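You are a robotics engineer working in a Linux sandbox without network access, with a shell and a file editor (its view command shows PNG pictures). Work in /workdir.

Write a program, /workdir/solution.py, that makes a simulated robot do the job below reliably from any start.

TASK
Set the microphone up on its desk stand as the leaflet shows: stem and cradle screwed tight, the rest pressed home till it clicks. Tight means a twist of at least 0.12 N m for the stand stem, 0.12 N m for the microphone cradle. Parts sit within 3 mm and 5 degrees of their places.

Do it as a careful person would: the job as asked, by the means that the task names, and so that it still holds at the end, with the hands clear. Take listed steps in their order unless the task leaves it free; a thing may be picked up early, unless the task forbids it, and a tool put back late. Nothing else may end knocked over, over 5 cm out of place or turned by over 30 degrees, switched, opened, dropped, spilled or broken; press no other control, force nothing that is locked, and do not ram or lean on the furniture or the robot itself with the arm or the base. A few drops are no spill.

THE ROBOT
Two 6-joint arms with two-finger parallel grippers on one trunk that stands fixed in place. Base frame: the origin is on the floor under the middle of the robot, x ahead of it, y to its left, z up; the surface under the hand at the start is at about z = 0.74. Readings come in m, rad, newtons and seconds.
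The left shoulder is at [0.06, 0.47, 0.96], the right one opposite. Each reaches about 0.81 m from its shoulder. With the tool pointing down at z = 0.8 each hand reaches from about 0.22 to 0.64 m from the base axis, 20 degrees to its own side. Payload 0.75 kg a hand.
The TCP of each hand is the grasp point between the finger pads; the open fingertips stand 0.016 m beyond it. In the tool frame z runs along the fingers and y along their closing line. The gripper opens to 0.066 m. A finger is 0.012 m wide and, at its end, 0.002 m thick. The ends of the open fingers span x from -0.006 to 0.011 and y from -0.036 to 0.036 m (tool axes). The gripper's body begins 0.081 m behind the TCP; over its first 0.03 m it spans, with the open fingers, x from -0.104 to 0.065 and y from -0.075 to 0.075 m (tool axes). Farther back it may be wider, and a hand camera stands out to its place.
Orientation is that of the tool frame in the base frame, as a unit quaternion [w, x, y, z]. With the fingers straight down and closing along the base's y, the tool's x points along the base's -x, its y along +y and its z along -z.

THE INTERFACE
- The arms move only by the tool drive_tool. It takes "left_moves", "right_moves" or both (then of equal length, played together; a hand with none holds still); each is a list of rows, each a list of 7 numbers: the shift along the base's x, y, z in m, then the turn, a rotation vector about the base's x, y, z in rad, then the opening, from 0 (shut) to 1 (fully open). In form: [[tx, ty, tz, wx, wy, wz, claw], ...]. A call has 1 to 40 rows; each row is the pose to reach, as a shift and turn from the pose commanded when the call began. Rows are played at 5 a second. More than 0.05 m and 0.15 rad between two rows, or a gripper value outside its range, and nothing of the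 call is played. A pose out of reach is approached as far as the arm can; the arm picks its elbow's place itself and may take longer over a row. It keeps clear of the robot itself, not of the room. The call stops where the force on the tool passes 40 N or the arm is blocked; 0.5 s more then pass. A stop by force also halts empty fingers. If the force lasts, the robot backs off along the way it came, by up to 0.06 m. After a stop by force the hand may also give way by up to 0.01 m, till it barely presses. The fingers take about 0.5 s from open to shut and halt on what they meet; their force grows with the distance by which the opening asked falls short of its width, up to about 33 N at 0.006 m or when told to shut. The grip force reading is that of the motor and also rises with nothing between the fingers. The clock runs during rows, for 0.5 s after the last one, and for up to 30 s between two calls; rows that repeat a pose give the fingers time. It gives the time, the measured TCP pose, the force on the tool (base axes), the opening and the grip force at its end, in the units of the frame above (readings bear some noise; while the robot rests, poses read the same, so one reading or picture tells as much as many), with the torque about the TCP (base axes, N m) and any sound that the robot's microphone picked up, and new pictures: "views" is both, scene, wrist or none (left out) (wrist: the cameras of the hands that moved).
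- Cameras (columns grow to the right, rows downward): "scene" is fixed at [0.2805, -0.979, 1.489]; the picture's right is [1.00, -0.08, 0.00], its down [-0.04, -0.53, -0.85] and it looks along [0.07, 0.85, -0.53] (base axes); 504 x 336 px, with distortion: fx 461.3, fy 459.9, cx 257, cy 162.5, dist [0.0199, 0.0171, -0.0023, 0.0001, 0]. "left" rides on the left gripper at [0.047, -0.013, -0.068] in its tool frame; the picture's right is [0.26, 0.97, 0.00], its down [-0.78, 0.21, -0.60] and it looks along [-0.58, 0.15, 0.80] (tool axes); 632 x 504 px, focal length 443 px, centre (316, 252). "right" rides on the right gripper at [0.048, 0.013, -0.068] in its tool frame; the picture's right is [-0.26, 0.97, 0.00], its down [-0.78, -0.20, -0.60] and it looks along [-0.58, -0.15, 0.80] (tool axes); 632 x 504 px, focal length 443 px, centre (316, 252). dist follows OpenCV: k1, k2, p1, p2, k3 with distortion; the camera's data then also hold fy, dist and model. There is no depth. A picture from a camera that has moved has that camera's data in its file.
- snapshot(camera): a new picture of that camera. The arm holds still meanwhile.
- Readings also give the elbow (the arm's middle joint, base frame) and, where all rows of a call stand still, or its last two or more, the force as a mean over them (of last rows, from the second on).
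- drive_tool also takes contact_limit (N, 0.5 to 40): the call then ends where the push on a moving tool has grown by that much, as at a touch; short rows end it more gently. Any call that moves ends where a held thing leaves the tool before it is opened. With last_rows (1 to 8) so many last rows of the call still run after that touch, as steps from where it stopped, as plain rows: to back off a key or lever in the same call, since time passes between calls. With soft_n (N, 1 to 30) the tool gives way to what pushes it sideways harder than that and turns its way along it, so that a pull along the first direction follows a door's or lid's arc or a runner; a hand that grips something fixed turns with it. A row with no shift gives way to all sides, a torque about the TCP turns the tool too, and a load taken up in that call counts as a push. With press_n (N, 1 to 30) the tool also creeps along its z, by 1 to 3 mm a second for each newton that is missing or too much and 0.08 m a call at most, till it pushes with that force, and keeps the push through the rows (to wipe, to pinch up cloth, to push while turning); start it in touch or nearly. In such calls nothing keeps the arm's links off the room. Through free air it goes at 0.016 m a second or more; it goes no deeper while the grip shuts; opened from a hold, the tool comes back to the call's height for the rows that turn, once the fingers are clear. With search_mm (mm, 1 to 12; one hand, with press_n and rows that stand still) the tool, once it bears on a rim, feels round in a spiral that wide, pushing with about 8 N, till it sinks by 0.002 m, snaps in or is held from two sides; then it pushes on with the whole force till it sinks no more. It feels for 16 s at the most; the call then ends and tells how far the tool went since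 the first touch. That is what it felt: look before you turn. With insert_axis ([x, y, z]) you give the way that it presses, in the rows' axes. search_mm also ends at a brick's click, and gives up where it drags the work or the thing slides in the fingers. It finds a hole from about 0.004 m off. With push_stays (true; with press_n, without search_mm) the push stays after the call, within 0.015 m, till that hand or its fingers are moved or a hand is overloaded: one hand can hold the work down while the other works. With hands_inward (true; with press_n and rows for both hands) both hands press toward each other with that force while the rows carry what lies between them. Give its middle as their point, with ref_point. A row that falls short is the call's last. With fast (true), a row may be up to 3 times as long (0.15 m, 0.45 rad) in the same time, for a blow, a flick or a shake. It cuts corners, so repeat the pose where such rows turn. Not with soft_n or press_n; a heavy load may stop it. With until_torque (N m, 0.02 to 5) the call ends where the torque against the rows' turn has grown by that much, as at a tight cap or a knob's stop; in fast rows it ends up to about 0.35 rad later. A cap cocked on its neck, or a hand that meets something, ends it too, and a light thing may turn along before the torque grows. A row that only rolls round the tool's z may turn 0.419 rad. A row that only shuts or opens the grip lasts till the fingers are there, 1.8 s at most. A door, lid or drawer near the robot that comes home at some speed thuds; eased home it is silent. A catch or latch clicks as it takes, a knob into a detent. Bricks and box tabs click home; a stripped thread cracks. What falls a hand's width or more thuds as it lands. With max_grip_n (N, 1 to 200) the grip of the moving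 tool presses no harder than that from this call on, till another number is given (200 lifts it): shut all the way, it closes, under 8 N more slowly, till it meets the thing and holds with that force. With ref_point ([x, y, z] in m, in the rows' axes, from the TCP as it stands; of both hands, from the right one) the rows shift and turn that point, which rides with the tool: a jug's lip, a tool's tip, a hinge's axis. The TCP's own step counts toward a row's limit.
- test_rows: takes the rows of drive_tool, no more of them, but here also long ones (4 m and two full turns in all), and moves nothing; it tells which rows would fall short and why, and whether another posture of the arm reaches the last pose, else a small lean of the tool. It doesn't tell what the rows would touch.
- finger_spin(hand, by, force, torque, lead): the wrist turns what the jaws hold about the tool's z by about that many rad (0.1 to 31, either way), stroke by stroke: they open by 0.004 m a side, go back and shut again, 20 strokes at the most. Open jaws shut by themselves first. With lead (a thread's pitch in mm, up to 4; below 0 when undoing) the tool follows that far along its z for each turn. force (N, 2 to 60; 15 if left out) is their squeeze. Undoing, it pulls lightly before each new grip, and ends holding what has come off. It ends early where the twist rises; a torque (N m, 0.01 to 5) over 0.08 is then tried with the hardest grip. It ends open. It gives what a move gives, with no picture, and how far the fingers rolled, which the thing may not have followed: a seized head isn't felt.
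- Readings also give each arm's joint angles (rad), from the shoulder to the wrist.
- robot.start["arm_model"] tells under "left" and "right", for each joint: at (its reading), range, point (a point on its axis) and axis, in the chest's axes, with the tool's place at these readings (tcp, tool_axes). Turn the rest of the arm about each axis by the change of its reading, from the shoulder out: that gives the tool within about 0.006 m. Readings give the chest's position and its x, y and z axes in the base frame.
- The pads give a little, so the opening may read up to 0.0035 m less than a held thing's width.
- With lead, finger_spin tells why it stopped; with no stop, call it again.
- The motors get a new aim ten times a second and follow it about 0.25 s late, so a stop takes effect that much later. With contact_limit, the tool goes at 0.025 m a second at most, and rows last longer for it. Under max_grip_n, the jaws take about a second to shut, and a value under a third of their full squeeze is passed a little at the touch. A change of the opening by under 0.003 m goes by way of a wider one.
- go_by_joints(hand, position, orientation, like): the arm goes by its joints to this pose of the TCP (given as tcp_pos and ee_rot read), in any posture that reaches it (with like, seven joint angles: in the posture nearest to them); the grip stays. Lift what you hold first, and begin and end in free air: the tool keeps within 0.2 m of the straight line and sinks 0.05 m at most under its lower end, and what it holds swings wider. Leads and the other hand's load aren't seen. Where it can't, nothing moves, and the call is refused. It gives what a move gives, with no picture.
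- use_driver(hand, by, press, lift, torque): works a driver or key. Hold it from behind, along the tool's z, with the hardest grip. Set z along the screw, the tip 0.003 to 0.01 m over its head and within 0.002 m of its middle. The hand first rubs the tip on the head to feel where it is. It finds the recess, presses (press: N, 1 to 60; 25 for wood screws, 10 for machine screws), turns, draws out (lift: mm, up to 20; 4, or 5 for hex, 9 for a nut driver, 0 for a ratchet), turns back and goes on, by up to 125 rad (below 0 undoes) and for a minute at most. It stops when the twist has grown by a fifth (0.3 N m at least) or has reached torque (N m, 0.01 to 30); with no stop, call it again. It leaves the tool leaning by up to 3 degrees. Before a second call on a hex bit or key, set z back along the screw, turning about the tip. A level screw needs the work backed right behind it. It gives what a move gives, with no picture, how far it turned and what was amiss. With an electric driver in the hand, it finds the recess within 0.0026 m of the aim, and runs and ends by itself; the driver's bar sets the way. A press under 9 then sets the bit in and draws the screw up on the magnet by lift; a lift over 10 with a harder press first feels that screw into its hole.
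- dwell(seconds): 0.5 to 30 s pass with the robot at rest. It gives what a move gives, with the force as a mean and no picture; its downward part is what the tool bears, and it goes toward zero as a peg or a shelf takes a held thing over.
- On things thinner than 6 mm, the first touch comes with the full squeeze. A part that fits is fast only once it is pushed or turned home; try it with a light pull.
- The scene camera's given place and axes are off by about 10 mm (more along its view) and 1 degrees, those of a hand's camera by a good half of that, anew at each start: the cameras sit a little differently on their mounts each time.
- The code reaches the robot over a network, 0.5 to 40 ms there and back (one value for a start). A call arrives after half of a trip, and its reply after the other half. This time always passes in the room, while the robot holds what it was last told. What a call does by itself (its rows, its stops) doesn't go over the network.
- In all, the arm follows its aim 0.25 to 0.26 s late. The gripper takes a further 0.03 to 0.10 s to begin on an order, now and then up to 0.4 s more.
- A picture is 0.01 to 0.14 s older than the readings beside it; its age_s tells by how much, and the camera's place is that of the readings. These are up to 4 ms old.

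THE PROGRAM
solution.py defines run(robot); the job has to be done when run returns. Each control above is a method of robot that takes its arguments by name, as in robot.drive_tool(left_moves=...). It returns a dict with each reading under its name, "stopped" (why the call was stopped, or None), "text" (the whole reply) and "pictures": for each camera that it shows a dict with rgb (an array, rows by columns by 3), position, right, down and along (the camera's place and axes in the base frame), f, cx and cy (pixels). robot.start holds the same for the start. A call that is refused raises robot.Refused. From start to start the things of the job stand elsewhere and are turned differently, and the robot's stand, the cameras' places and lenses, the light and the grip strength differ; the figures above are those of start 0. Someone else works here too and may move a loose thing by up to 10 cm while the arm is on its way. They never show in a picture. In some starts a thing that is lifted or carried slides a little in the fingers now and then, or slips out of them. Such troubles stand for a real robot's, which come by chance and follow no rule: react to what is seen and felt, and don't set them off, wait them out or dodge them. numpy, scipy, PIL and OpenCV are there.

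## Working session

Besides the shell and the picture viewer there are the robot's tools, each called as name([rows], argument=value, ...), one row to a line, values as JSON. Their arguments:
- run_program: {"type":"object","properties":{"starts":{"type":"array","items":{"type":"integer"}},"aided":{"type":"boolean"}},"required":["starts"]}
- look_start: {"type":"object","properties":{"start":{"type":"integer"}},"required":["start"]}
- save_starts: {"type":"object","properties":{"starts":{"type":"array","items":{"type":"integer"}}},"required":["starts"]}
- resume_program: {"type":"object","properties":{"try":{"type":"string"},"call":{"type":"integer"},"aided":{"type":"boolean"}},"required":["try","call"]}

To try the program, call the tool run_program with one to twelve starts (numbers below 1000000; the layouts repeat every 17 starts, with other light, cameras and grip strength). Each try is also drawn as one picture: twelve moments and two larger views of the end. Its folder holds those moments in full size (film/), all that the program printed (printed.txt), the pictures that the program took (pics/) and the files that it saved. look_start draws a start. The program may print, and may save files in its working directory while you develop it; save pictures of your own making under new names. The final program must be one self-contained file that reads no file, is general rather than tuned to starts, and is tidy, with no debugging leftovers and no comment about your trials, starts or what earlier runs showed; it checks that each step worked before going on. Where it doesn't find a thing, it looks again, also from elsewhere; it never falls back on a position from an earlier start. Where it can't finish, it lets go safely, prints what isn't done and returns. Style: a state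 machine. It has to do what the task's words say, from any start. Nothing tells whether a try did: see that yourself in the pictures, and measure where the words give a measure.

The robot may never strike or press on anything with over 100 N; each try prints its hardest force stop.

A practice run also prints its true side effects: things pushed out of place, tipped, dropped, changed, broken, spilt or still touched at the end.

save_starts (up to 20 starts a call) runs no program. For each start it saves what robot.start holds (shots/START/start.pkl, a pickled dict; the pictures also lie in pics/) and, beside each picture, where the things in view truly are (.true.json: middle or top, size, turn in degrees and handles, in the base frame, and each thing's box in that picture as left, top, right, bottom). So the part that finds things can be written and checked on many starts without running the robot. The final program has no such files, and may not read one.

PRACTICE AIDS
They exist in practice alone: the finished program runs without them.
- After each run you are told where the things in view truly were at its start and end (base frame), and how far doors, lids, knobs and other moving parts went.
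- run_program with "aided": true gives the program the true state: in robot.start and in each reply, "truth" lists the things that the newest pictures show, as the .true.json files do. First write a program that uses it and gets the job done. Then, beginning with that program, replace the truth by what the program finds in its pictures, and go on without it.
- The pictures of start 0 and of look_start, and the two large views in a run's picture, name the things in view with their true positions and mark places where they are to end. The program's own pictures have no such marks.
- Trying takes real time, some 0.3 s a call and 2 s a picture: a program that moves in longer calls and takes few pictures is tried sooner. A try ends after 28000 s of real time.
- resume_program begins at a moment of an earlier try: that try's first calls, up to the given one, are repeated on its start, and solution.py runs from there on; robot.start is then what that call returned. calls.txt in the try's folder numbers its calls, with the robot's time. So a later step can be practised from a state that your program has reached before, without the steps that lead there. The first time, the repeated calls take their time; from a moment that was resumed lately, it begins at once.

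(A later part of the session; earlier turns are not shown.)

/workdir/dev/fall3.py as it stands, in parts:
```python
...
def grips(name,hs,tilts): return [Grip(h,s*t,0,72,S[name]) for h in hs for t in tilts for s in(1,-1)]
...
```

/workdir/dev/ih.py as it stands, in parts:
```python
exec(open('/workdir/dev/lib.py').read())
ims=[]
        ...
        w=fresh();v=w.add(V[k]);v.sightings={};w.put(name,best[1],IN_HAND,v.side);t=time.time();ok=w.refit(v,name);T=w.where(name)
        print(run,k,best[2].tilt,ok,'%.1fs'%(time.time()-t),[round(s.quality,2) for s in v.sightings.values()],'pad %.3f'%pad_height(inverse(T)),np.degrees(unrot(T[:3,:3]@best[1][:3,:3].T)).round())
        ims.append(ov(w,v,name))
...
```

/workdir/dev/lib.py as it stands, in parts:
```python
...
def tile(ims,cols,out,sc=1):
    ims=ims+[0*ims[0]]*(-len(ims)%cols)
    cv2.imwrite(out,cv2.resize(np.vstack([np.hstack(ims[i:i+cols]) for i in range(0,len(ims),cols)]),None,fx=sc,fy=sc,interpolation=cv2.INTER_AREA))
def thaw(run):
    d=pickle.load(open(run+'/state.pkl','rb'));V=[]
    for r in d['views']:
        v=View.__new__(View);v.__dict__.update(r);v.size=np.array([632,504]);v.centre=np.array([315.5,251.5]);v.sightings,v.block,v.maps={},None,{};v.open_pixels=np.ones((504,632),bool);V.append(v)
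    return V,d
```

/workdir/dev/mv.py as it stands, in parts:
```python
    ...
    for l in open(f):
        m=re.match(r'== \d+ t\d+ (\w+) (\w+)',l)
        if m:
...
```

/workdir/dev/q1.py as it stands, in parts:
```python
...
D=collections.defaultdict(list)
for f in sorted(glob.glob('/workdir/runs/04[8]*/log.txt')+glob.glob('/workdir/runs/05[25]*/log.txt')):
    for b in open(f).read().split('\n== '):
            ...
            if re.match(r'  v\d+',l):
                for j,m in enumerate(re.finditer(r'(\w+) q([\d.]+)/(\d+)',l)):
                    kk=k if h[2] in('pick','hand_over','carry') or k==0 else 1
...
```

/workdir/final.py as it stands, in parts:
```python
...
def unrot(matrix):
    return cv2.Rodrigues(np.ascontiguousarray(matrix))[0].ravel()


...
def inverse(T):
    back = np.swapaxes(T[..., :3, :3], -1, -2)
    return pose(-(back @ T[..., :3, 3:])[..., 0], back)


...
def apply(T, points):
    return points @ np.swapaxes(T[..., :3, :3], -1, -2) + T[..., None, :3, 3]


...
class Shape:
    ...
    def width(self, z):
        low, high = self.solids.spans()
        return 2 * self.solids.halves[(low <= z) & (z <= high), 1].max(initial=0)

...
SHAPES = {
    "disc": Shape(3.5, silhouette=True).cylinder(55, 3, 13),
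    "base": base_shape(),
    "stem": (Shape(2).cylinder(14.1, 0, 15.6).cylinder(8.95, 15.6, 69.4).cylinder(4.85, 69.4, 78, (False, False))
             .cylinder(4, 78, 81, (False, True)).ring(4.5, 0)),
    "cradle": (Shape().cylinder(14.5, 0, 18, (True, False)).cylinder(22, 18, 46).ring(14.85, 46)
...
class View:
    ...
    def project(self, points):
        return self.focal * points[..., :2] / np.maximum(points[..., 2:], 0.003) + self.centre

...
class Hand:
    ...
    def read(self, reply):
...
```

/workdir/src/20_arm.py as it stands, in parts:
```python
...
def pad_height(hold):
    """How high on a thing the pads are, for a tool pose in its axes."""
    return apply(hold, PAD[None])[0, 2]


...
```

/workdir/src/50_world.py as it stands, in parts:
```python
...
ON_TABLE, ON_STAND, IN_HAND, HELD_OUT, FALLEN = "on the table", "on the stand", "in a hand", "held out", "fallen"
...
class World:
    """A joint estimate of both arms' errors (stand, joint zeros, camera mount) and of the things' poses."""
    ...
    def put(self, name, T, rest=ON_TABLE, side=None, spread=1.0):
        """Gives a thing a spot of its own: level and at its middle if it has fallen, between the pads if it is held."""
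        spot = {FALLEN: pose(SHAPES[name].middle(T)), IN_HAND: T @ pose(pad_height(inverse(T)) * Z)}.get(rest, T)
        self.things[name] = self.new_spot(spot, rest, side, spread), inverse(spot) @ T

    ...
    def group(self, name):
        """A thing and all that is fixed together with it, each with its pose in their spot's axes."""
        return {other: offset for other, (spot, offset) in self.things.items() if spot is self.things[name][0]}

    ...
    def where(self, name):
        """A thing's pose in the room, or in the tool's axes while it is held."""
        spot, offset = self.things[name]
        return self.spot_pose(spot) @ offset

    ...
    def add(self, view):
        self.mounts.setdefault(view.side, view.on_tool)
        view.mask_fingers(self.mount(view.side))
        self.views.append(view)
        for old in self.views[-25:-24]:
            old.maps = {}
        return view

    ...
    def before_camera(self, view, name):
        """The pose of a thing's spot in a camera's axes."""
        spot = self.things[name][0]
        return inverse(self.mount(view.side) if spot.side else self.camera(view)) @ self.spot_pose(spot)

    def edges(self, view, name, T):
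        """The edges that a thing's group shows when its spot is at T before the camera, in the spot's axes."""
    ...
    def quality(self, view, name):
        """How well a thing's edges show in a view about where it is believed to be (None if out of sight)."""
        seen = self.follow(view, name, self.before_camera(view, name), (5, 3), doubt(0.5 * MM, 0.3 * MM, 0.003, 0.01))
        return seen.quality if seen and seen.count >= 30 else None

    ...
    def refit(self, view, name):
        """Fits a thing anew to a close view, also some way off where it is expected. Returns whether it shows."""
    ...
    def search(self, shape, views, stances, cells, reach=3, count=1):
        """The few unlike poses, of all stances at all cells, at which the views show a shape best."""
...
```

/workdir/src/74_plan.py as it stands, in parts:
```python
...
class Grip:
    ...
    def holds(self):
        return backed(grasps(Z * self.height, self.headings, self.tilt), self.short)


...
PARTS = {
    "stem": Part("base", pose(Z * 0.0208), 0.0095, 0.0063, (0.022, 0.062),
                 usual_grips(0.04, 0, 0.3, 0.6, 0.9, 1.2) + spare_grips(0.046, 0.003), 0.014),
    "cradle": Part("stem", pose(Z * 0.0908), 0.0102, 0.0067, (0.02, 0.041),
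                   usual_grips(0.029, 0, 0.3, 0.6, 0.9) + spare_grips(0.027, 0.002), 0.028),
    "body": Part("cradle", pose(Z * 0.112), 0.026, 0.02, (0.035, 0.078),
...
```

View /workdir/m1.png

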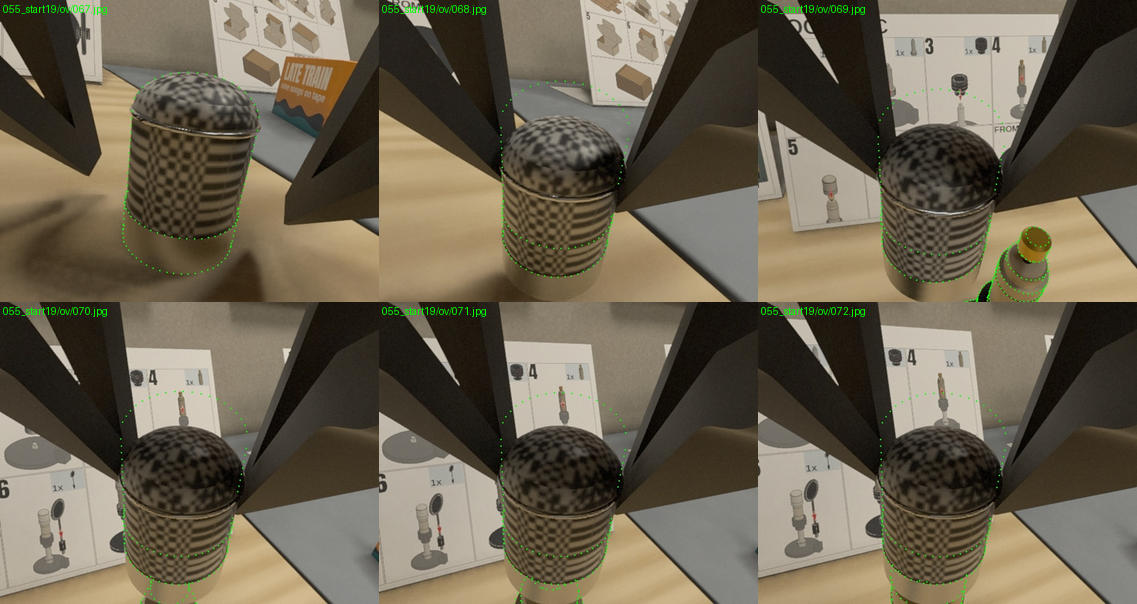

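```bash
cd /workdir && cat src/74_plan.py
```

```text
# ---------------------------------------------------------------- choosing a hand and a grasp

HEADINGS, ROLLS = np.arange(72) * np.pi / 36, np.linspace(-2.7, 2.7, 55)
BACK_OFF, HIGH_BACK_OFF, LIFT, HOVER, SET_DOWN_FROM = 0.06, 0.08, 0.04, 0.016, 0.05
SOCKET = np.array([0.06015, 0, 0.028])
LONGEST_STROKE = 2.9
PROBES = grid(np.linspace(-7.2, 7.2, 37), np.linspace(-4, 4, 21), [0]) * MM


@dataclass(frozen=True)
class Grip:
    """A way to hold a part: at a height on its axis, from any of some sides.

    The tool is tilted from straight above, and may stop short of its full depth.
    """
    height: float
    tilt: float
    cost: float
    sides: int
    short: float = 0.0

    @property
    def headings(self):
        return HEADINGS[::len(HEADINGS) // self.sides]

    def holds(self):
        return backed(grasps(Z * self.height, self.headings, self.tilt), self.short)


def usual_grips(height, *tilts, cost=0.0, sides=len(HEADINGS)):
    return [Grip(height, tilt, cost + 0.12 * i, sides) for i, tilt in enumerate(tilts)]


def spare_grips(height, short, cost=0.4, sides=len(HEADINGS)):
    """Grips for a part that has fallen over, with the camera on either side of it."""
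    return [Grip(height, sign * tilt, cost + 0.6 * tilt - 0.2 * sign, sides, short)
            for sign in (1, -1) for tilt in (0.9, 1.05, 1.25, 1.4, 1.57, 1.75, 1.9, 2.1, 2.3)]


@dataclass(frozen=True)
class Part:
    """A part's place in the base's axes, and how it is gripped.

    Lowered on to its partner, it can meet the rim at entry over its seat, and is past the rim at inside.
    It can be seated only while the pads hold it between the two heights in firm.
    """
    partner: str
    seat: np.ndarray
    entry: float
    inside: float
    firm: tuple
    grips: list
    turning_height: float = None
    back_off: float = BACK_OFF


PARTS = {
    "stem": Part("base", pose(Z * 0.0208), 0.0095, 0.0063, (0.022, 0.062),
                 usual_grips(0.04, 0, 0.3, 0.6, 0.9, 1.2) + spare_grips(0.046, 0.003), 0.014),
    "cradle": Part("stem", pose(Z * 0.0908), 0.0102, 0.0067, (0.02, 0.041),
                   usual_grips(0.029, 0, 0.3, 0.6, 0.9) + spare_grips(0.027, 0.002), 0.028),
    "body": Part("cradle", pose(Z * 0.112), 0.026, 0.02, (0.035, 0.078),
                 usual_grips(0.062, 0.6, 0.3, 0.9, 1.2) + spare_grips(0.06, 0.002)),
    "grille": Part("body", pose(Z * 0.197), 0.034, 0.024, (0.012, 0.037),
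                   usual_grips(0.024, 0.6, 0.9, 0.3) + spare_grips(0.026, 0.002)),
    "shield": Part("base", pose((0.06015, 0, 0.0124)), 0.0148, 0.0096, (0.03, 0.108),
                   usual_grips(0.044, 1.08, 1.02, cost=-0.6, sides=2) + usual_grips(0.128, 1.25, 1.4)
                   + usual_grips(0.078, 1.25, 1.4, cost=1) + spare_grips(0.051, 0.006, sides=2)
                   + spare_grips(0.128, 0.005) + spare_grips(0.09, 0.005, 1.2), back_off=0.035),
}


def grasps(point, headings, tilt):
    """Tool poses, in a thing's axes, that have a point of it between the pads."""
    return pose(point, pointing(headings, tilt)) @ pose(-PAD)


def width_in(name, hold):
    """The width of a thing where a tool pose in its axes has it between the pads."""
    return SHAPES[name].width(pad_height(hold))


def opening_for(name, hold, fallen=False):
    return min(FULL_OPENING, width_in(name, hold) + (GAP if fallen else 0.03))


def backed(tools, distance=BACK_OFF):
    return tools @ pose(-distance * Z)


def standing_off(tools, distance=BACK_OFF):
    """Poses short of a grasp from which the camera has the thing well in view."""
    return tools @ pose((0.018, 0, -distance))


def ease(Q):
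    """How easy postures are, up to 1: under 0 at a joint's end, at full stretch or with a straight wrist."""
    margin = np.minimum(Q - JOINT_LOW, JOINT_HIGH - Q).min(-1)
    worst = np.min([margin / 0.25 - 0.1, (Q[..., 2] - 0.48) / 0.35, (np.abs(Q[..., 4]) - 0.15) / 0.35], 0)
    return np.nan_to_num(np.minimum(worst, 1), nan=-1)


def likeliest_hole(misses, eye):
    """Where to try next for a hole that is believed to be at the origin, after meeting its rim at some points.

    The belief is least sure along the line of sight from the eye.
    """
    probes = PROBES @ spin(2, np.arctan2(eye[1], eye[0])).T

    def would_enter(points):
        return np.exp(-(np.linalg.norm((probes[:, None] - points)[..., :2], axis=2) / (1.1 * MM)) ** 4)

    chance = np.exp(-np.linalg.norm(PROBES / [1.8, 0.8, 1], axis=1) / MM)
    chance *= np.prod(1 - 0.85 * would_enter(np.reshape(misses, (-1, 3))), 1)
    return probes[np.argmax(would_enter(probes) @ chance)]


class Planner:
    """Rates the ways to take hold of things and to bring them to their places."""

    def __init__(self, world, room, hands):
        self.world, self.room, self.hands = world, room, hands

    def rate(self, hand, tools, passed, width, touching, load=None, extra=Solids()):
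        """How good each tool pose is to work at (not at all up to 0), given the poses passed on the way."""
        Q = hand.joints(tools, np.zeros(6))
        score = ease(Q)
        for T in (tools, *passed):
            good = score > 0
            P = hand.joints(T[good], Q[good])
            free = self.room.clearance(hand.side, P, width, load, touching, extra)
            score[good] = np.min([score[good], (free - 0.002) / 0.016, ease(P) + 0.4], 0)
        return np.where(score > 0, score + 0.2 * np.nan_to_num(np.cos(Q[:, 3] / 2) * np.cos(Q[:, 5] / 2)), -9)

    def rate_picks(self, hand, name, T, holds):
        """Rates taking up a part that is at T with each of some holds of one grip."""
        tools = T @ holds
        passed = standing_off(tools), backed(tools, BACK_OFF / 2), shifted(tools, LIFT * Z)
        return self.rate(hand, tools, passed, opening_for(name, holds[0], lean_of(T) > 0.5), (name, "table"))

    def rate_places(self, hand, name, hold, turns):
        """Rates seating a part that is held in one way, turned about its axis by each of the turns."""
        part = PARTS[name]
        if not part.firm[0] < pad_height(hold) < part.firm[1]:
            return np.full(len(turns), -9.0)
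        tools = self.world.where("base") @ part.seat @ pose(R=spin(2, turns)) @ hold
        above = shifted(tools, Z * (part.entry + HOVER))
        passed = above, backed(tools, part.back_off / 2), backed(tools, part.back_off)
        score = self.rate(hand, tools, passed, opening_for(name, hold), (name,))
        carried = self.rate(hand, above, [], width_in(name, hold), (part.partner, "base"), (name, inverse(hold)))
        return np.minimum(score, carried + 0.3)

    def seatable(self, hand, name, grip):
        """How good each hold of a grip is for seating a part. The shield fits two ways round, the rest any way."""
        score = self.rate_places(hand, name, grip.holds()[0], grip.headings)
        return np.maximum(score, 0.6 * np.roll(score, grip.sides // 2) if name == "shield" else score.max())

    def usable(self, hand, name, grip):
        """Like seatable; but a high hold, from which the other hand can take the part and seat it, counts too."""
        if grip.height < PARTS[name].firm[1]:
            return self.seatable(hand, name, grip)
        taker = self.room.other_hand(hand.side)
        can_seat = any(self.seatable(taker, name, low).max() > 0 for low in PARTS[name].grips[:2])
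        return np.where(can_seat, 0.3 + 0.2 * np.cos(grip.headings) ** 2, -9)

    def ways(self, name):
        return [(hand, grip) for hand in self.hands.values() for grip in PARTS[name].grips]

    def best_pick(self, name, T, ways, usable):
        """The best of some ways to take up a part that is at T, as its score, hand and hold.

        A hold that has to be given up again on the table is the last choice.
        """
        options = [(-np.inf, None, None)]
        for hand, grip in ways:
            holds = grip.holds()
            picks = self.rate_picks(hand, name, T, holds)
            if picks.max() > 0:
                places = usable(hand, name, grip)
                direct = np.minimum(picks, places) + 0.2 * (picks + places)
                score = np.where(places > 0, direct, 0.7 * picks - 5) - grip.cost
                options += [(score[i], hand, holds[i]) for i in np.flatnonzero(picks > 0)]
        return max(options, key=lambda option: option[0])

    def pick(self, name):
        """The best hand and hold to take up a part. One that is hemmed in is gripped higher or lower than usual."""
        for shift in np.array([0, -0.5, 0.5, -1, 1]) * min(0.016, 0.18 * SHAPES[name].height):
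            ways = [(hand, replace(grip, height=grip.height + shift)) for hand, grip in self.ways(name)]
            _, hand, hold = self.best_pick(name, self.world.where(name), ways, self.usable)
            if hand:
                return hand, hold
        raise Trouble(f"no hand can take up the {name}")

    def place(self, hand, name):
        """The best turn about its axis with which to seat a held part, or None."""
        turns = np.array([0, np.pi]) if name == "shield" else HEADINGS
        score = self.rate_places(hand, name, inverse(self.world.where(name)), turns)
        return pose(R=spin(2, turns[score.argmax()])) if score.max() > 0 else None

    def put_down(self, hand, name):
        """A free place near by and a stance for a held part, if possible such that it can be taken up for seating."""
        world, shape, held = self.world, SHAPES[name], self.world.where(name)
        hold, now = inverse(held), hand.tool @ held
        level = pose(R=spin(2, np.array([0, np.pi]) + (name != "shield") * np.arctan2(hold[0, 1], hold[1, 1])))
        stances = np.array([*shape.stance(FALLEN_PITCHES[name][0]) @ level] + [pose()] * (name != "shield"))
        cells = now[:3, 3] * [1, 1, 0] + grid(*[np.linspace(-0.32, 0.32, 17)] * 2, [TABLE])
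        cells = cells[(np.abs(cells - WORK_MIDDLE - world.where("base")[1, 3] * Y)[:, :2] < WORK_SPAN).all(1)]
        poses = (pose(R=spin(2, yaw_of(now))) @ turned(0.524)[:, None] @ stances).reshape(-1, 1, 4, 4)
        poses = shifted(poses, cells).reshape(-1, 4, 4)
        tools = shifted(poses, 0.004 * Z) @ hold
        score = self.rate(hand, tools, [shifted(tools, SET_DOWN_FROM * Z), backed(tools)], hand.width + GAP,
                          ("table",), (name, held))
        good = score > max(0, 0.7 * score.max())
        if not good.any():
            raise Trouble(f"there is no place to put the {name} down")
        poses, cost = poses[good], travel_length(hand.joints(tools[good], np.zeros(6)) - hand.q)
        cost -= 3 * np.minimum(world.solids().distance(shape.middle(poses)), 0.1)
        usable = functools.cache(self.usable)
        ways = [(taker, grip) for taker, grip in self.ways(name) if usable(taker, name, grip).max() > 0]
        some = {*np.argsort(cost)[:8], *self.room.random.permutation(len(poses))[:24]}
        return poses[max(some, key=lambda i: min(self.best_pick(name, poses[i], ways, usable)[0], 0.7) - cost[i])]

    def hand_over(self, giver, taker, name):
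        """A posture in which the giver holds a part out, and the hold with which the other hand takes it, or None."""
        held, options = self.world.where(name), []
        cells = grid([0.34, 0.4, 0.46], np.arange(-0.15, 0.16, 0.05), [0.86, 0.94, 1.02], HEADINGS[::3])
        poses = pose(cells[:, :3], spin(2, cells[:, 3]))
        tools = poses @ inverse(held)
        giving = np.minimum(self.rate(giver, tools, [backed(tools)], 0.04, (), (name, held)), 1)
        free = np.minimum(self.world.solids().distance(cells[:, :3]), 0.12)
        awkward = 0.4 * np.linalg.norm(cells[:, :3] - WORK_MIDDLE, axis=1) - 1.5 * free
        for grip in PARTS[name].grips[:6]:
            holds, places = grip.holds(), self.usable(taker, name, grip)
            gaps = SHAPES[name].solids.distance(apply(holds, BODY_BALLS[:, :3]).reshape(-1, 3)).reshape(len(holds), -1)
            good = (places > 0) & ((gaps - BODY_BALLS[:, 3]).min(1) > 0.01)
            holds, places = holds[good], places[good]
            takes = poses[:, None] @ holds
            apart = -(takes[..., :3, 2] * tools[:, None, :3, 2]).sum(-1)
            promise = np.minimum(np.minimum(giving[:, None], places), ease(taker.joints(takes, np.zeros(6))))
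            promise = np.where(promise > 0, promise + 0.5 * np.clip(apart + 1, 0, 1.7), -9).max(1, initial=-9)
            for i in np.argsort(awkward - promise)[:min(20, np.sum(promise > 0))]:
                q = giver.joints(tools[i], np.zeros(6))
                arm, part = self.room.arm_solids(giver.side, q, 0.04), SHAPES[name].solids.placed(poses[i])
                score = np.min([self.rate(taker, standing_off(takes[i]), [], 0.04, (), extra=arm + part),
                                self.rate(taker, takes[i], [], 0.04, (), extra=arm), places], 0) + 0.1 * places
                if score.max() > 0:
                    merit = min(score.max(), giving[i] + 0.1) - grip.cost - awkward[i]
                    options.append((merit, q, holds[score.argmax()]))
        return max(options, key=lambda option: option[0])[1:] if options else None

    def upright_posture(self, hand, name, T):
        height = PARTS[name].turning_height + PAD[2]
        return hand.joints(pose(T[..., :3, 3] + Z * height, pointing(0, 0)), np.zeros(6)) * [1, 1, 1, 1, 1, 0]

    def roll_room(self, hand, name):
        """For each of the ROLLS, the room that an upright hand has at a part on the stand, and on its way there."""
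        Q = self.upright_posture(hand, name, self.world.where(name)) + np.outer(ROLLS, np.eye(6)[5])
        if ease(Q).max() <= 0:
            return np.zeros((2, len(Q)))
        T, width = self.world.tool(hand.side, Q), SHAPES[name].width(PARTS[name].turning_height) + GAP
        passed = T, backed(T, HIGH_BACK_OFF / 2), backed(T, HIGH_BACK_OFF), standing_off(T, HIGH_BACK_OFF)
        free = [np.where(within_range(P), self.room.clearance(hand.side, P, width, None, (name, "base", "stem")), 1)
                for P in hand.joints(np.array(passed), Q)]
        return free[0], np.min(free, 0)

    def stroke(self, name):
        """A hand that can turn a part on the stand far with its tool upright, or None.

        With it come the first and the last roll of a stroke, and the roll at which to come and go.
        """
        rooms = {hand: self.roll_room(hand, name) for hand in self.hands.values()}
        for margin, least in ((0.015, 18), (0.008, 12), (0.003, 6)):
            for hand, (free, overhead) in rooms.items():
                labels, _ = ndimage.label(free > margin)
                span = labels == np.bincount(labels, labels > 0).argmax()
                if labels.any() and span.sum() >= least and overhead[span].max() > margin:
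                    rolls = ROLLS[span]
                    spare = max(0, rolls[-1] - rolls[0] - LONGEST_STROKE) / 2
                    way_in = np.minimum(overhead[span], 0.03) - 0.002 * np.abs(rolls - rolls[0] - spare)
                    return hand, rolls[0] + spare, rolls[-1] - spare, rolls[way_in.argmax()]
        return None

    def upright_ease(self, T):
        """How easily the better hand gets upright over the cradle's seat, for poses of the base."""
        return np.max([ease(self.upright_posture(hand, "cradle", shifted(T @ PARTS["cradle"].seat, 0.007 * Z)))
                       for hand in self.hands.values()], 0)

    def base_shift(self):
        """The least shift of the base over free table that brings it within easy reach of an upright hand."""
        T, others = self.world.where("base"), self.world.solids(self.world.group("base"))
        shifts = grid(np.arange(-0.15, 0.1501, 0.005), np.arange(-0.15, 0.1501, 0.005), [0])
        length = np.linalg.norm(shifts, axis=1)
        free = np.min([others.distance(apply(T, np.array([[x, 0, 0.01]])) + part * shifts) - radius
                       for x, radius in ((0, 0.055), (0.06, 0.016)) for part in (0.25, 0.5, 0.75, 1)], 0)
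        easy = self.upright_ease(shifted(T, shifts))
        score = np.minimum(easy, 0.6) + 15 * np.minimum(free, 0.02) - 4 * length - 40 * np.maximum(length - 0.04, 0)
        score[(easy < 0.15) | (free < 0.004)] = -np.inf
        if not np.isfinite(score.max()):
            raise Trouble("the base cannot be brought within reach")
        return shifts[score.argmax()]

    def drag(self, shift):
        """The best hand and grasp on the base's socket for shifting the base."""
        holds = np.vstack([grasps(SOCKET, HEADINGS[::18], tilt) for tilt in (0.1, 0.35, 0.6, 0.85)])
        tools = self.world.where("base") @ holds
        passed = standing_off(tools), shifted(tools, shift), shifted(backed(tools), shift)
        opening = width_in("base", holds[0]) + GAP
        scores = {hand: self.rate(hand, tools, passed, opening, ("base",)) for hand in self.hands.values()}
        hand = max(scores, key=lambda hand: scores[hand].max())
        if scores[hand].max() <= 0:
            raise Trouble("no hand can take hold of the base")
        return hand, holds[scores[hand].argmax()]
```

```bash
cd /workdir && cat src/72_scout.py src/70_hand.py
```

```text
# ---------------------------------------------------------------- finding the things

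WORK_MIDDLE = np.array([0.46, 0.0, TABLE])
WORK_SPAN = (0.24, 0.32)


def turned(step, end=2 * np.pi):
    return pose(R=spin(2, np.arange(0, end, step)))


class Scout:
    """Chooses where to look from, and finds the things."""

    def __init__(self, world, room, hands):
        self.world, self.room, self.hands = world, room, hands
        self.random = np.random.default_rng(2)

    def park(self, hand):
        side = np.sign(SHOULDER[hand.side][1])
        goal = hand.joints(pose((0.26, 0.48 * side, TABLE + 0.37), pointing(-0.9 * side, 0.2)), np.zeros(6))
        if np.abs(goal - hand.q).max() > 0.1:
            hand.travel(goal)

    def use(self, hand):
        """Gets the other hand out of the way."""
        self.park(self.room.other_hand(hand.side))
        return hand

    def overviews(self, hand, aim, ranges, count=4000):
        """Clear postures from which the camera looks down at about the aim."""
        toward = aim - SHOULDER[hand.side]
        heading = np.arctan2(toward[1], toward[0]) + self.random.uniform(-1.3, 1.3, count)
        along = pointing(heading, self.random.uniform(0.15, 0.85, count))[..., 2]
        R = pointing(heading, np.arccos(-along[:, 2]), self.random.uniform(-1.1, 1.1, count))
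        R = R @ spin(2, yaw_of(self.world.mount(hand.side)))
        distance = self.random.uniform(*ranges, (count, 1))
        eyes = aim + self.random.normal(size=(count, 3)) * [0.2, 0.2, 0] * distance - along * distance
        Q = hand.joints(pose(eyes, R) @ inverse(self.world.mount(hand.side)), np.zeros(6))[eyes[:, 0] > 0.2]
        Q = Q[within_range(Q) & (Q[:, 4] > 0.35) & (np.abs(Q[:, 3]) < 1.3) & (Q[:, 2] > 0.55)][:600]
        return Q[self.room.clearance(hand.side, Q, hand.width, hand.load, extra=self.room.unsure()) > 0.025]

    def tour(self, hand, aim, cells, seen, count, ranges):
        """Takes pictures of the aim from unlike postures, covering the cells that were seen least."""
        if not hand.load and hand.claw < 1:
            hand.grip(FULL_OPENING)
        Q = self.overviews(hand, aim, ranges)
        if not len(Q):
            return []
        tools = self.world.tool(hand.side, Q)
        covered = hand.sees(tools, cells)
        centred = hand.sees(tools, aim + grid([-0.05, 0.05], [-0.05, 0.05], [0.01])).mean(1)
        views, weight = [], [2, 2, 1.5, 1.5, 1.5, 0.7]
        for _ in range(count):
            earlier = np.array([view.q for view in self.world.views[-20:] if view.side == hand.side] + [hand.q])
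            unlike = np.linalg.norm((Q[:, None] - earlier) * weight, axis=2)
            gain = covered @ 0.5 ** seen / (0.5 ** seen).sum()
            best = np.argmax(2 * gain + 0.5 * np.minimum(unlike.min(1), 1.6) - 0.12 * unlike[:, -1] + 2 * centred)
            hand.travel(Q[best])
            views.append(hand.view())
            seen += covered[best]
        return views

    def survey(self):
        """Looks the table over with both hands, corrects the arms' readings and finds the things."""
        world = self.world
        world.forget()
        aim, views = WORK_MIDDLE, []
        offsets = grid(*(np.linspace(-s, s, 9) for s in WORK_SPAN), [0.03])
        seen = np.zeros(len(offsets))
        for hand in self.hands.values():
            self.use(hand)
            own = []
            for count in (2, 5):
                own += self.tour(hand, aim, aim * [0, 1, 0] + WORK_MIDDLE + offsets, seen, count, (0.34, 0.52))
                discs = [(world.camera(view) @ disc.T)[:3, 3]
                         for view in views + own if (disc := world.spot_disc(view))]
                aim = np.r_[np.median(discs, 0)[:2], TABLE] if discs else aim
            if not world.fit_mount(own):
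                raise Trouble(f"the {hand.side} camera does not show its fingers")
            views += own
        agreed = world.anchor(views)
        if min(sum(view.side == side for view in agreed) for side in self.hands) < 4:
            raise Missing("base")
        place = world.where("base")[:3, 3]
        del world.things["base"]
        world.put("base", world.search(SHAPES["base"], views, turned(0.1), place[None])[0], spread=FRESH)
        world.observe(views)
        middle = WORK_MIDDLE + place * Y
        for name in ("shield", "cradle", "grille", "body", "stem"):
            world.lost[name] = middle, dict.fromkeys([name] + ["holder"] * (name == "shield"), pose())
            fit = self.best_fit(name, views, [self.standing(name, views, middle, WORK_SPAN)])
            self.adopt(name, views, fit, CLEARLY_SEEN)
        world.observe(views, (3,))
        self.room.map_clutter(views)

    def standing(self, name, views, middle, span):
        """The likeliest pose of a thing that stands upright within span of the middle, and what it rests on."""
        world = self.world
        rough = SHAPES[{"shield": "rod", "base": "disc"}.get(name, name)]
        T, = world.search(rough, views, pose()[None], world.free_places(middle, span, 0.004))
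        if rough is not SHAPES[name]:
            turns = turned(0.05)
            if name == "shield":
                turns = pose(R=spin(2, yaw_of(world.where("base")) - np.pi / 2)) @ turned(0.05, np.pi)
            T, = world.search(SHAPES[name], views, turns, T[:3, 3] + grid(*[[-0.002, 0, 0.002]] * 2, [0]))
        return T, ON_TABLE if T[2, 3] == TABLE else FALLEN

    def guesses(self, name, views, middle, span):
        """The ways in which a missing thing may have come to rest: upright, in its holder, on the stand or fallen."""
        world, shape = self.world, SHAPES[name]
        yield self.standing(name, views, middle, span)
        if name == "shield" and "holder" in world.things:
            yield world.where("holder"), ON_STAND
        if name in PARTS and "base" in world.things and PARTS[name].partner in world.group("base"):
            heights = grid([0], [0], np.arange(0, PARTS[name].entry + 0.003, 0.002))
            yield world.search(shape, views, world.where("base")[None] @ PARTS[name].seat, heights)[0], ON_STAND
        for pitch in FALLEN_PITCHES.get(name, ()):
            stances = turned(0.26 if pitch < np.pi else 7) @ shape.stance(pitch)
            for T in world.search(shape, views, stances, world.free_places(middle, span, 0.006), 5, 6):
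                yield world.polish(shape, views, T, self.random), FALLEN

    def best_fit(self, name, views, guesses):
        """Fits a missing thing to the views from each guess. Returns the best fit's quality, pose and rest."""
        world, fits = self.world, []
        known = dict(world.things)
        for T, rest in guesses:
            self.suppose(name, views, T, rest)
            T = world.where(name)
            fits.append(((world.shows(views, name) or 0) - 0.08 * self.room.is_cluttered(name, T), T, rest))
            world.things = dict(known)
        world.observe(views, (4,))
        return max(fits, key=lambda fit: fit[0])

    def suppose(self, name, views, T, rest):
        world = self.world
        world.put(name, T, rest, spread=FRESH if rest == ON_TABLE else 4)
        for other, offset in world.lost[name][1].items():
            if rest == ON_TABLE or name == "base":
                world.fix(other, name, offset)
        world.observe(views, (5, 4))

    def adopt(self, name, views, fit, least):
        """Notes a missing thing's place if the fit's quality is at least so good."""
        if fit[0] > least:
            self.suppose(name, views, *fit[1:])
            del self.world.lost[name]
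        return fit[0] > least

    def look_round(self, name, aim, span, count, ranges, turn=0):
        """Takes pictures of the table about an aim and fits a missing thing to them. Returns the views and the fit."""
        hands = sorted(self.hands.values(),
                       key=lambda hand: (bool(hand.load), np.linalg.norm(SHOULDER[hand.side] - aim)))
        cells = aim + grid(*[np.linspace(-span, span, 7)] * 2, [0.03])
        views = self.tour(self.use(hands[turn]), aim, cells, np.zeros(len(cells)), count, ranges)
        if not views:
            return views, (0,)
        self.world.observe(views)
        return views, self.best_fit(name, views, self.guesses(name, views, aim, (span, span)))

    def find(self, name):
        """Looks for a missing thing, from farther afield each time, and checks from close by what looks like it."""
        middle = np.r_[self.world.lost[name][0][:2], TABLE]
        for attempt, span in enumerate((0.15, 0.22, 0.35)):
            views, fit = self.look_round(name, middle, span, 3 + attempt, (0.3 + 0.03 * attempt, 0.48), attempt % 2)
            if fit[0] > SEEN:
                place = SHAPES[name].middle(fit[1])
                self.world.lost[name] = np.r_[place[:2], self.world.lost[name][0][2]], self.world.lost[name][1]
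                if fit[0] < SURELY_SEEN or fit[2] == FALLEN:
                    near = 0.18 + SHAPES[name].height / 2
                    close, check = self.look_round(name, np.r_[place[:2], TABLE], 0.036, 3, (near, near + 0.1))
                    views, fit = views + close, check if close else fit
                if self.adopt(name, views, fit, (SEEN + CLEARLY_SEEN) / 2):
                    return self.room.map_clutter(views)
        raise NotFound(f"the {name} cannot be found")

    def inspect(self, name):
        """Looks at a part on the stand from two sides, and whether the things about are still in their places."""
        world, T = self.world, self.world.where(name)
        hand = min(self.hands.values(), key=lambda hand: np.linalg.norm(hand.tool[:3, 3] - T[:3, 3]))
        points = np.vstack([T[:3, 3] + grid([0], [0], [0, 0.05]),
                            apply(world.where("base"), grid([-0.04, 0.06], [-0.04, 0.04], [0.01]))])
        views = self.tour(hand, points[:3].mean(0), points, np.zeros(len(points)), 2, (0.24, 0.34))
        if not views:
            raise Trouble(f"the {name} cannot be looked at")
        on_base = inverse(world.where("base")) @ T
        on_base[:2, 3] = PARTS[name].seat[:2, 3]
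        self.fit(views[0], "base")
        world.renew(name, world.where("base") @ on_base)
        self.fit(views[0], name)
        world.observe(views, (4, 3))
        if (world.shows(views, name) or 0) < SEEN:
            raise Missing(name)
        for other in set(world.things) - {"holder", name, *world.group("base")}:
            if (world.shows(views, other) or 1) < SEEN / 2:
                world.lose(other, world.where(other)[:3, 3])

    def peek(self, hand, T, name, points):
        """Looks past the load at points of a thing, from a clear pose near to a tool pose."""
        shift = self.random.normal(size=(3000, 3)) * self.random.uniform(0, 0.06, (3000, 1))
        pitch, yaw = self.random.uniform(-0.1, 0.7, 3000), self.random.normal(size=3000) * 0.15
        tools = pose(T[:3, 3] + shift, spin(2, yaw) @ T[:3, :3] @ spin(1, pitch))
        Q = hand.joints(tools, hand.joints(T, np.zeros(6)))
        steep = np.minimum(unit((tools @ self.world.mount(hand.side))[:, :3, 3] - points.mean(0))[:, 2], 0.8)
        score = hand.sees(tools, points).mean(1) + 1.2 * steep
        score -= 3 * np.linalg.norm(shift, axis=1) + 0.4 * np.hypot(pitch, yaw)
        best = np.argsort(np.where(within_range(Q) & (Q[:, 2] > 0.5), -score, 9))[:400]
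        clear = self.room.clearance(hand.side, Q[best], hand.width, hand.load) > 0.015
        if not clear.any():
            raise Trouble(f"the {name} cannot be looked at")
        hand.travel(Q[best[clear][0]])
        self.glance(hand, name, hand.load[0])

    def glance(self, hand, *names):
        """Takes a close picture and fits a thing to it, and the others named if they are in view."""
        view = hand.view()
        self.fit(view, *names)
        return view

    def fit(self, view, *names):
        for name in names:
            if (name == names[0] or self.world.in_view(view, name)) and not self.world.refit(view, name):
                raise Missing(name)
# ---------------------------------------------------------------- moving one hand

STIFFNESS = np.array([43, 265, 227, 10.4, 37, 10.4])
PLAY = np.array([2.3, 3.5, 6, 2, 2, 2]) * 0.001
NOTICED = np.array([0.7, 1.5, 1.5, 2, 2, 2]) * 0.001
SAG = np.array([0, 0.039, 0.023, 0.03, 0.03, 0])
GAP, PAD_GIVE = 0.018, 0.0015


class Trouble(Exception):
    """A step could not be carried out."""
    weight, missing = 1, None


class Missing(Trouble):
    """A thing is not where it was believed to be."""

    def __init__(self, name):
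        super().__init__(f"the {name} is not where it was")
        self.missing = name


class NotFound(Trouble):
    """A thing is nowhere to be seen."""
    weight = 4


class Hand:
    """One arm. Its aim is kept ahead of the wanted posture by the sag and the friction of each joint."""

    def __init__(self, robot, side, world, room):
        self.robot, self.side, self.world, self.room = robot, side, world, room
        room.hands[side] = self
        self.clicked = False
        self.read(robot.start)
        self.claw, self.opened_to = min(1.0, self.width / FULL_OPENING), self.width
        self.lead, self.unsure = self.slack(self.q)[0], np.ones(6, bool)

    def read(self, reply):
        side = self.side
        q = np.delete(reply[f"{side}_joint angles"], 2) * JOINT_SIGN[side]
        T = chain(side, q)[0]
        error = np.r_[reply[f"{side}_tcp_pos"] - T[:3, 3],
                      unrot(from_quaternion(reply[f"{side}_ee_rot"]) @ T[:3, :3].T)]
        weight = np.array([3, 3, 3, 1, 1, 1])
        J = jacobian(side, q) * weight[:, None]
        self.q = q + np.linalg.solve(J.T @ J + np.eye(6), J.T @ (weight * error))
        self.listen(reply)
        self.width = reply[f"{side}_gripper_width"]
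        self.twist = -np.array(reply[f"{side}_wrist_torque"]) @ T[:3, 2]

    def listen(self, reply):
        self.clicked |= any(sound in str(reply.get("heard")) for sound in ("snap", "click"))

    @property
    def tool(self):
        return self.world.tool(self.side, self.q)

    @property
    def load(self):
        held = [name for name in self.world.things if self.world.held_by(name) == self.side]
        return (held[0], self.world.where(held[0])) if held else None

    @property
    def has_dropped(self):
        return self.load and self.width < 0.002

    def joints(self, T, near=None):
        return self.world.joints(self.side, T, self.q if near is None else near)

    def eased(self, T):
        """A tool pose, leant outward as far as is needed to bring it within easy reach."""
        axis = unit(np.cross(T[:3, 3] - SHOULDER[self.side], Z))
        poses = [pose(T[:3, 3], rot(lean * axis) @ T[:3, :3]) for lean in np.arange(0, 0.6, 0.03)]
        return poses[np.argmax(self.joints(np.array(poses))[:, 2] > 0.55)]

    def slack(self, q):
        """The lead that each joint needs against gravity, and against its friction."""
        T, points, axes = chain(self.side, q)
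        sag = SAG * np.cross(axes, (T[:3, 3] + points[4]) / 2 - points)[:, 2]
        return sag, PLAY + np.abs(sag) * [0, 0.5, 0, 0, 0, 0]

    def drive(self, aims, **options):
        """Plays joint aims as rows from the present aim."""
        present = self.q + self.lead
        start, first = chain(self.side, np.array([present, aims[0]]))[0]
        jump = np.linalg.norm(untwist(inverse(start) @ first).reshape(2, 3), axis=1) / [0.045, 0.14]
        T = chain(self.side, np.array([*np.linspace(present, aims[0], 2 + int(jump.max()))[1:-1], *aims]))[0]
        rows = [[*(U[:3, 3] - start[:3, 3]), *unrot(U[:3, :3] @ start[:3, :3].T), self.claw] for U in T]
        reply = self.robot.drive_tool(**{f"{self.side}_moves": np.array(rows).tolist()}, **options)
        self.read(reply)
        self.lead = aims[-1] - self.q
        if reply["stopped"]:
            self.lead, self.unsure[:] = self.slack(self.q)[0] * ("now the measured one" not in reply["text"]), True
        return reply

    def follow(self, Q, push=0.0, hold=0, **options):
        """Moves through postures. push is a downward force to be added at each of them."""
        start, last, way, aims = self.q, self.q, np.zeros(6), []
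        for q in Q:
            sag, play = self.slack(q)
            moved = np.abs(q - last) > NOTICED
            way, last = np.where(moved, np.sign(q - last), way), np.where(moved, q, last)
            bend = -push * jacobian(self.side, q)[2] / STIFFNESS
            aims.append(q + sag + bend + play * np.clip(way + 2 * bend / play, -1, 1))
        reply = self.drive(aims + aims[-1:] * hold, **options)
        if not (push or reply["stopped"]):
            moved = (self.q - start) * way > 0.003
            self.lead += moved * np.where(self.unsure, 1, 0.4) * (sag + play * way - self.lead)
            self.lead = np.clip(self.lead, sag - play - 0.008, sag + play + 0.008)
            self.unsure &= ~moved
        return reply

    def line(self, T, step=0.012):
        """The postures on a straight line to a tool pose."""
        start, Q = self.tool, [self.q]
        shift, turn = T[:3, 3] - start[:3, 3], unrot(T[:3, :3] @ start[:3, :3].T)
        count = 1 + int(max(np.linalg.norm(shift) / step, np.linalg.norm(turn) / 0.1))
        for part in np.arange(1, count + 1) / count:
            Q.append(self.joints(pose(start[:3, 3] + part * shift, rot(part * turn) @ start[:3, :3]), Q[-1]))
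        if not np.isfinite(Q).all() or count > 34:
            raise Trouble(f"the {self.side} hand cannot go straight there")
        return Q[1:]

    def move(self, T, step=0.012, **options):
        return self.expect_free(self.follow(self.line(T, step), **options))

    def settle(self, T, point=(0, 0, 0), within=MM, step=0.012):
        """Goes straight to a pose and corrects until a point of the tool is within reach of its place."""
        for attempt in range(8):
            error = apply(self.tool, np.array([point]))[0] - apply(T, np.array([point]))[0]
            turned = np.linalg.norm(unrot(self.tool[:3, :3] @ T[:3, :3].T))
            if np.linalg.norm(error * [1, 1, 0.35]) < within * (1 + attempt / 10) and turned < 0.025:
                return
            self.move(T, step, hold=1)

    def expect_free(self, reply):
        if reply["stopped"]:
            raise Trouble(f"the {self.side} hand was stopped: {reply['stopped']}")
        if self.has_dropped:
            raise Trouble(f"the {self.load[0]} has slipped out")
        if self.load and self.feels_slide():
            raise Trouble(f"the {self.load[0]} has slid in the fingers")
        return reply

    def feels_slide(self):
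        """Whether the fingers have closed in on a narrower stretch of the load. If so, its new pose is noted."""
        name, T = self.load
        slides = np.arange(0, 0.08, 0.002)
        widths = np.array([SHAPES[name].width(pad_height(inverse(T)) + slide) for slide in slides])
        fitting = slides[np.abs(widths - PAD_GIVE - self.width) < 0.003]
        if not len(fitting) or fitting[0] == 0:
            return False
        self.world.put(name, T @ pose(-fitting[:6].mean() * Z), IN_HAND, self.side)
        return True

    def travel(self, goal):
        """Goes to a posture by a clear route."""
        if not within_range(goal):
            raise Trouble(f"the {self.side} hand does not reach there")
        for _ in range(3):
            load = self.load
            route = self.room.route(self.side, self.q, goal, self.width, load)
            if route is None:
                raise Trouble(f"no clear route for the {self.side} hand")
            Q = []
            for a, b in zip(route, route[1:]):
                T = chain(self.side, np.linspace(a, b, 21))[0]
                pace = max(np.linalg.norm(np.diff(T[:, :3, 3], axis=0), axis=1).max() / (0.025 if load else 0.036),
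                           max(np.linalg.norm(unrot(u[:3, :3] @ v[:3, :3].T)) for u, v in zip(T, T[1:])) / 0.115,
                           np.abs(b - a).max() / 20 / 0.13)
                speed = np.minimum(1, np.arange(1, int(20 * pace) + 5) / 3)
                speed = np.minimum(speed, speed[::-1])
                Q += list(a + (np.cumsum(speed) / speed.sum())[:, None] * (b - a))
            for part in np.array_split(Q, 1 + len(Q) // (6 if load else 26)):
                self.expect_free(self.follow(part))
            if np.abs(self.q - goal).max() < 0.15:
                return
            if np.abs(self.q - goal)[3] > 1.5:
                self.untangle()
        raise Trouble(f"the {self.side} arm does not take the posture asked")

    def untangle(self):
        """Turns a wrist that has flipped over back, high above the table."""
        self.move(shifted(self.tool, Z * np.clip(TABLE + 0.4 - self.tool[2, 3], 0, 0.2)))
        T = chain(self.side, self.q)[0]
        like = np.insert(solve_joints(self.side, T) * JOINT_SIGN[self.side], 2, 0)
        turn = unrot(T[:3, :3])
        angle = np.linalg.norm(turn)
        self.read(self.robot.go_by_joints(hand=self.side, position=T[:3, 3].tolist(), like=like.tolist(),
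                                          orientation=[np.cos(angle / 2), *(np.sin(angle / 2) * unit(turn))]))
        self.lead, self.unsure[:] = self.slack(self.q)[0], True

    def roll(self, angle, step, hold=0, **options):
        """Turns the last joint alone; any push stays as it is."""
        angles = np.linspace(0, angle, 2 + int(abs(angle) / step))[1:]
        aims = list(self.q + self.lead + np.outer(angles, np.eye(6)[5]))
        return self.drive(aims + aims[-1:] * hold, **options)

    def push(self, force):
        return self.follow([self.q], force, hold=2)

    def lower(self, T, most):
        """Lowers the load step by step to a pose, or till it clicks. Where it stays, the push grows up to a force.

        Returns the postures from which it did not sink.
        """
        held, force, stays = self.load[1], 0.2, []
        for _ in range(30):
            q, height = self.q, (self.tool @ held - T)[2, 3]
            if height < 0 or force > most or self.clicked:
                break
            self.expect_free(self.follow([self.joints(shifted(T, (height - 0.004) * Z) @ inverse(held))], force, 2))
            if (self.tool @ held - T)[2, 3] > height - MM:
                force, stays = force + 2, stays + [q]
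            else:
                force = max(0.2, force - 2)
        return stays

    def back_off(self, distance):
        self.move(self.eased(self.tool @ pose(-distance * Z)))

    def withdraw(self, shift):
        """Goes straight as far along a shift as the way gets no tighter."""
        T = shifted(self.tool, np.linspace(0, 1, 11)[:, None] * shift)
        Q = self.joints(T)
        free = self.room.clearance(self.side, Q, self.width, self.load, extra=self.room.other_arm(self.side))
        reached = np.argmin(np.r_[free >= min(free[0] - 0.003, 0.008), False]) - 1
        if reached > 0 and within_range(Q[reached]):
            self.follow(self.line(T[reached]))

    def grip(self, width):
        """Opens or shuts the fingers to a width; 0 grips with full force."""
        self.claw, self.opened_to = min(1.0, width / FULL_OPENING), width or self.opened_to
        self.drive([self.q + self.lead] * 2)

    def lower_load(self):
        """Lowers what is held straight down till it touches something."""
        if load := self.load:
            height = SHAPES[load[0]].solids.placed(self.tool @ load[1]).spans()[0].min() - TABLE
            self.follow(self.line(self.eased(shifted(self.tool, -height * Z))), contact_limit=5)
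            self.world.put(load[0], self.tool @ load[1], FALLEN)

    def clear_out(self):
        """Loosens the fingers and draws them back from whatever they are at."""
        self.grip(max(self.opened_to, self.width + GAP * (self.claw == 0)))
        self.withdraw(-0.09 * self.tool[:3, 2])

    def view(self):
        reply = self.robot.snapshot(camera=self.side)
        self.listen(reply)
        return self.world.add(View(self.side, reply["pictures"][self.side], self.q, self.width))

    def sees(self, tools, points):
        """Which points of the room the camera would see from each tool pose, past the fingers and the load."""
        mount, model = self.world.mount(self.side), self.world.views[0]
        on_tool = apply(inverse(tools), points).reshape(-1, 3)
        near = apply(inverse(mount), on_tool)
        seen = (np.abs(model.project(near) - model.centre) < model.size / 2 - 15).all(1) & (near[:, 2] > 0.04)
        seen &= ~fingers_hide(self.width - 0.004, mount[:3, 3], on_tool)
        if self.load:
            seen &= ~SHAPES[self.load[0]].solids.placed(self.load[1]).hides(mount[:3, 3], on_tool)
        return seen.reshape(len(tools), -1)
```

```bash
cd /workdir && cat > dev/ih2.py <<'EOF'
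exec(open('/workdir/dev/lib.py').read())
import re
ims=[]
def ov(w,v,n):
    im=v.rgb[...,::-1].astype(np.uint8).copy();T=w.before_camera(v,n)
    for u in v.project(apply(T,w.edges(v,n,T)[0])):
        if (abs(u)<2000).all(): cv2.circle(im,tuple((u+.5).astype(int).tolist()),2,(0,255,0),-1)
    return np.ascontiguousarray(im[::-1,::-1])
cases=[]
for run in sorted(glob.glob('/workdir/runs/04[5-8]_*')+glob.glob('/workdir/runs/05[25]_*')):
    if not os.path.exists(run+'/log.txt') or not os.path.exists(run+'/state.pkl'): continue
    state=None;first=None
    for l in open(run+'/log.txt'):
        m=re.match(r'== \d+ t\d+ (\w+) (\w+)',l)
        if m: state,name=m.groups()
        m=re.match(r'  v(\d+) c\d+ ',l)
        if m and state in('pick','carry','enter'):
            q=re.search(name+r' q([\d.]+)/',l)
            if q and float(q.group(1))<0.345: cases.append((run,name,int(m.group(1)),float(q.group(1)),state))
print(len(cases))
last=None
for run,name,k,q0,state in cases:
    if run!=last: V,D=thaw(run);last=run
    v=V[k]
    def fresh():
        w=World();w.mounts=D['mounts'];w.x[:36]=D['x'];w.solve=lambda *a:None;return w
    best=None
    for g in PARTS[name].grips[:6]:
        if g.short or abs(SHAPES[name].width(g.height)-v.width)>0.0045: continue
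        for h in g.holds()[:2 if name=='shield' else 1]:
            w=fresh();w.add(v);w.put(name,inverse(h),IN_HAND,v.side);v.sightings={}
            q=w.quality(v,name) or 0
            if not best or q>best[0]: best=q,w.where(name),g
    if not best: continue
    w=fresh();w.add(v);v.sightings={};w.put(name,best[1],IN_HAND,v.side);t=time.time();ok=w.refit(v,name);T=w.where(name)
    print(run[-11:],name,k,state,q0,best[2].tilt,ok,'%.1fs'%(time.time()-t),[round(s.quality,2) for s in v.sightings.values()],'pad %.3f'%pad_height(inverse(T)),np.degrees(unrot(T[:3,:3]@best[1][:3,:3].T)).round(),flush=True)
    ims.append(ov(w,v,name))
tile(ims[-24:],6,'/workdir/m1.png',.4)
EOF
export OMP_NUM_THREADS=1 OPENBLAS_NUM_THREADS=1; timeout 550 python dev/ih2.py
```

```text
39
045_start42 cradle 49 carry 0.33 0.3 True 0.3s [np.float64(0.4)] pad 0.028 [ 0. -0. -0.]
045_start42 cradle 50 carry 0.33 0.3 True 0.3s [np.float64(0.39)] pad 0.028 [ 0. -0. -0.]
045_start42 cradle 51 enter 0.32 0.3 True 0.3s [np.float64(0.39)] pad 0.028 [ 0. -0. -0.]
045_start42 cradle 52 enter 0.33 0.3 True 0.3s [np.float64(0.39)] pad 0.028 [ 0. -0. -0.]
045_start42 cradle 53 enter 0.32 0.3 True 0.3s [np.float64(0.37)] pad 0.028 [ 0. -0. -0.]
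045_start44 cradle 42 pick 0.34 0.6 True 0.3s [np.float64(0.43)] pad 0.030 [ 0. -0. -0.]
045_start45 stem 20 pick 0.3 0 True 0.3s [np.float64(0.35)] pad 0.038 [ 0. -0.  0.]
045_start45 stem 21 carry 0.3 0 True 2.6s [np.float64(0.38)] pad 0.038 [ 0. -0.  0.]
045_start45 cradle 41 pick 0.34 0 True 2.5s [np.float64(0.42)] pad 0.027 [ 0. 17. -0.]
045_start45 body 60 pick 0.34 0.6 True 0.3s [np.float64(0.43)] pad 0.062 [ 0.  0. -0.]
045_start45 body 61 carry 0.34 0.6 True 0.3s [np.float64(0.42)] pad 0.062 [ 0.  0. -0.]
045_start47 cradle 46 carry 0.34 0.3 True 0.3s [np.float64(0.4)] pad 0.029 [-0.  0.  0.]
045_start47 cradle 47 carry 0.33 0.3 True 0.3s [np.float64(0.41)] pad 0.029 [-0.  0.  0.]
045_start47 cradle 48 enter 0.33 0.3 True 0.3s [np.float64(0.4)] pad 0.029 [-0.  0.  0.]
045_start47 cradle 49 enter 0.33 0.3 True 0.3s [np.float64(0.4)] pad 0.029 [-0.  0.  0.]
045_start47 body 68 enter 0.32 0.6 True 0.3s [np.float64(0.45)] pad 0.064 [-0.  1.  0.]
045_start48 stem 20 pick 0.31 0 True 2.6s [np.float64(0.26)] pad 0.056 [ 0. 17. -0.]
045_start48 cradle 39 pick 0.33 0.3 True 0.3s [np.float64(0.38)] pad 0.036 [-0. -0.  0.]
045_start48 grille 72 carry 0.34 0.9 True 4.1s [np.float64(0.33)] pad 0.025 [-0.  0.  0.]
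045_start48 grille 73 carry 0.32 0.6 True 4.0s [np.float64(0.33)] pad 0.025 [ 0. 17. -0.]
045_start48 grille 74 enter 0.31 0.3 True 3.4s [np.float64(0.32)] pad 0.025 [ 0. 35. -0.]
045_start48 grille 75 enter 0.34 0.6 True 3.3s [np.float64(0.33)] pad 0.025 [ 0. 17. -0.]
047_start61 stem 20 pick 0.31 0.9 True 0.3s [np.float64(0.49)] pad 0.059 [ 1. -0. -1.]
047_start63 shield 86 enter 0.34 1.08 True 4.5s [np.float64(0.3)] pad 0.044 [ 0.  0. -0.]
047_start64 shield 82 carry 0.34 1.08 True 4.7s [np.float64(0.32)] pad 0.048 [ 0. -1. -0.]
048_start71 stem 20 pick 0.33 0.3 True 0.3s [np.float64(0.34)] pad 0.040 [ 0. -0. -0.]
055_start19 grille 68 pick 0.24 0.3 True 2.7s [np.float64(0.47)] pad 0.037 [-0.  8.  0.]
055_start19 grille 69 carry 0.25 0.3 True 2.6s [np.float64(0.5)] pad 0.040 [ 0.  5. -0.]
055_start19 grille 70 carry 0.25 0.3 True 2.8s [np.float64(0.43)] pad 0.040 [ 0.  5. -0.]
055_start19 grille 71 enter 0.25 0.3 True 2.9s [np.float64(0.46)] pad 0.040 [ 0.  5. -0.]
055_start19 grille 72 enter 0.24 0.3 True 2.9s [np.float64(0.46)] pad 0.040 [ 0.  5. -0.]
055_start23 body 67 pick 0.28 0.6 True 2.8s [np.float64(0.27)] pad 0.086 [-0.  5.  0.]
055_start23 grille 82 carry 0.31 0.6 True 2.6s [np.float64(0.31)] pad 0.023 [-0.  0.  0.]
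```

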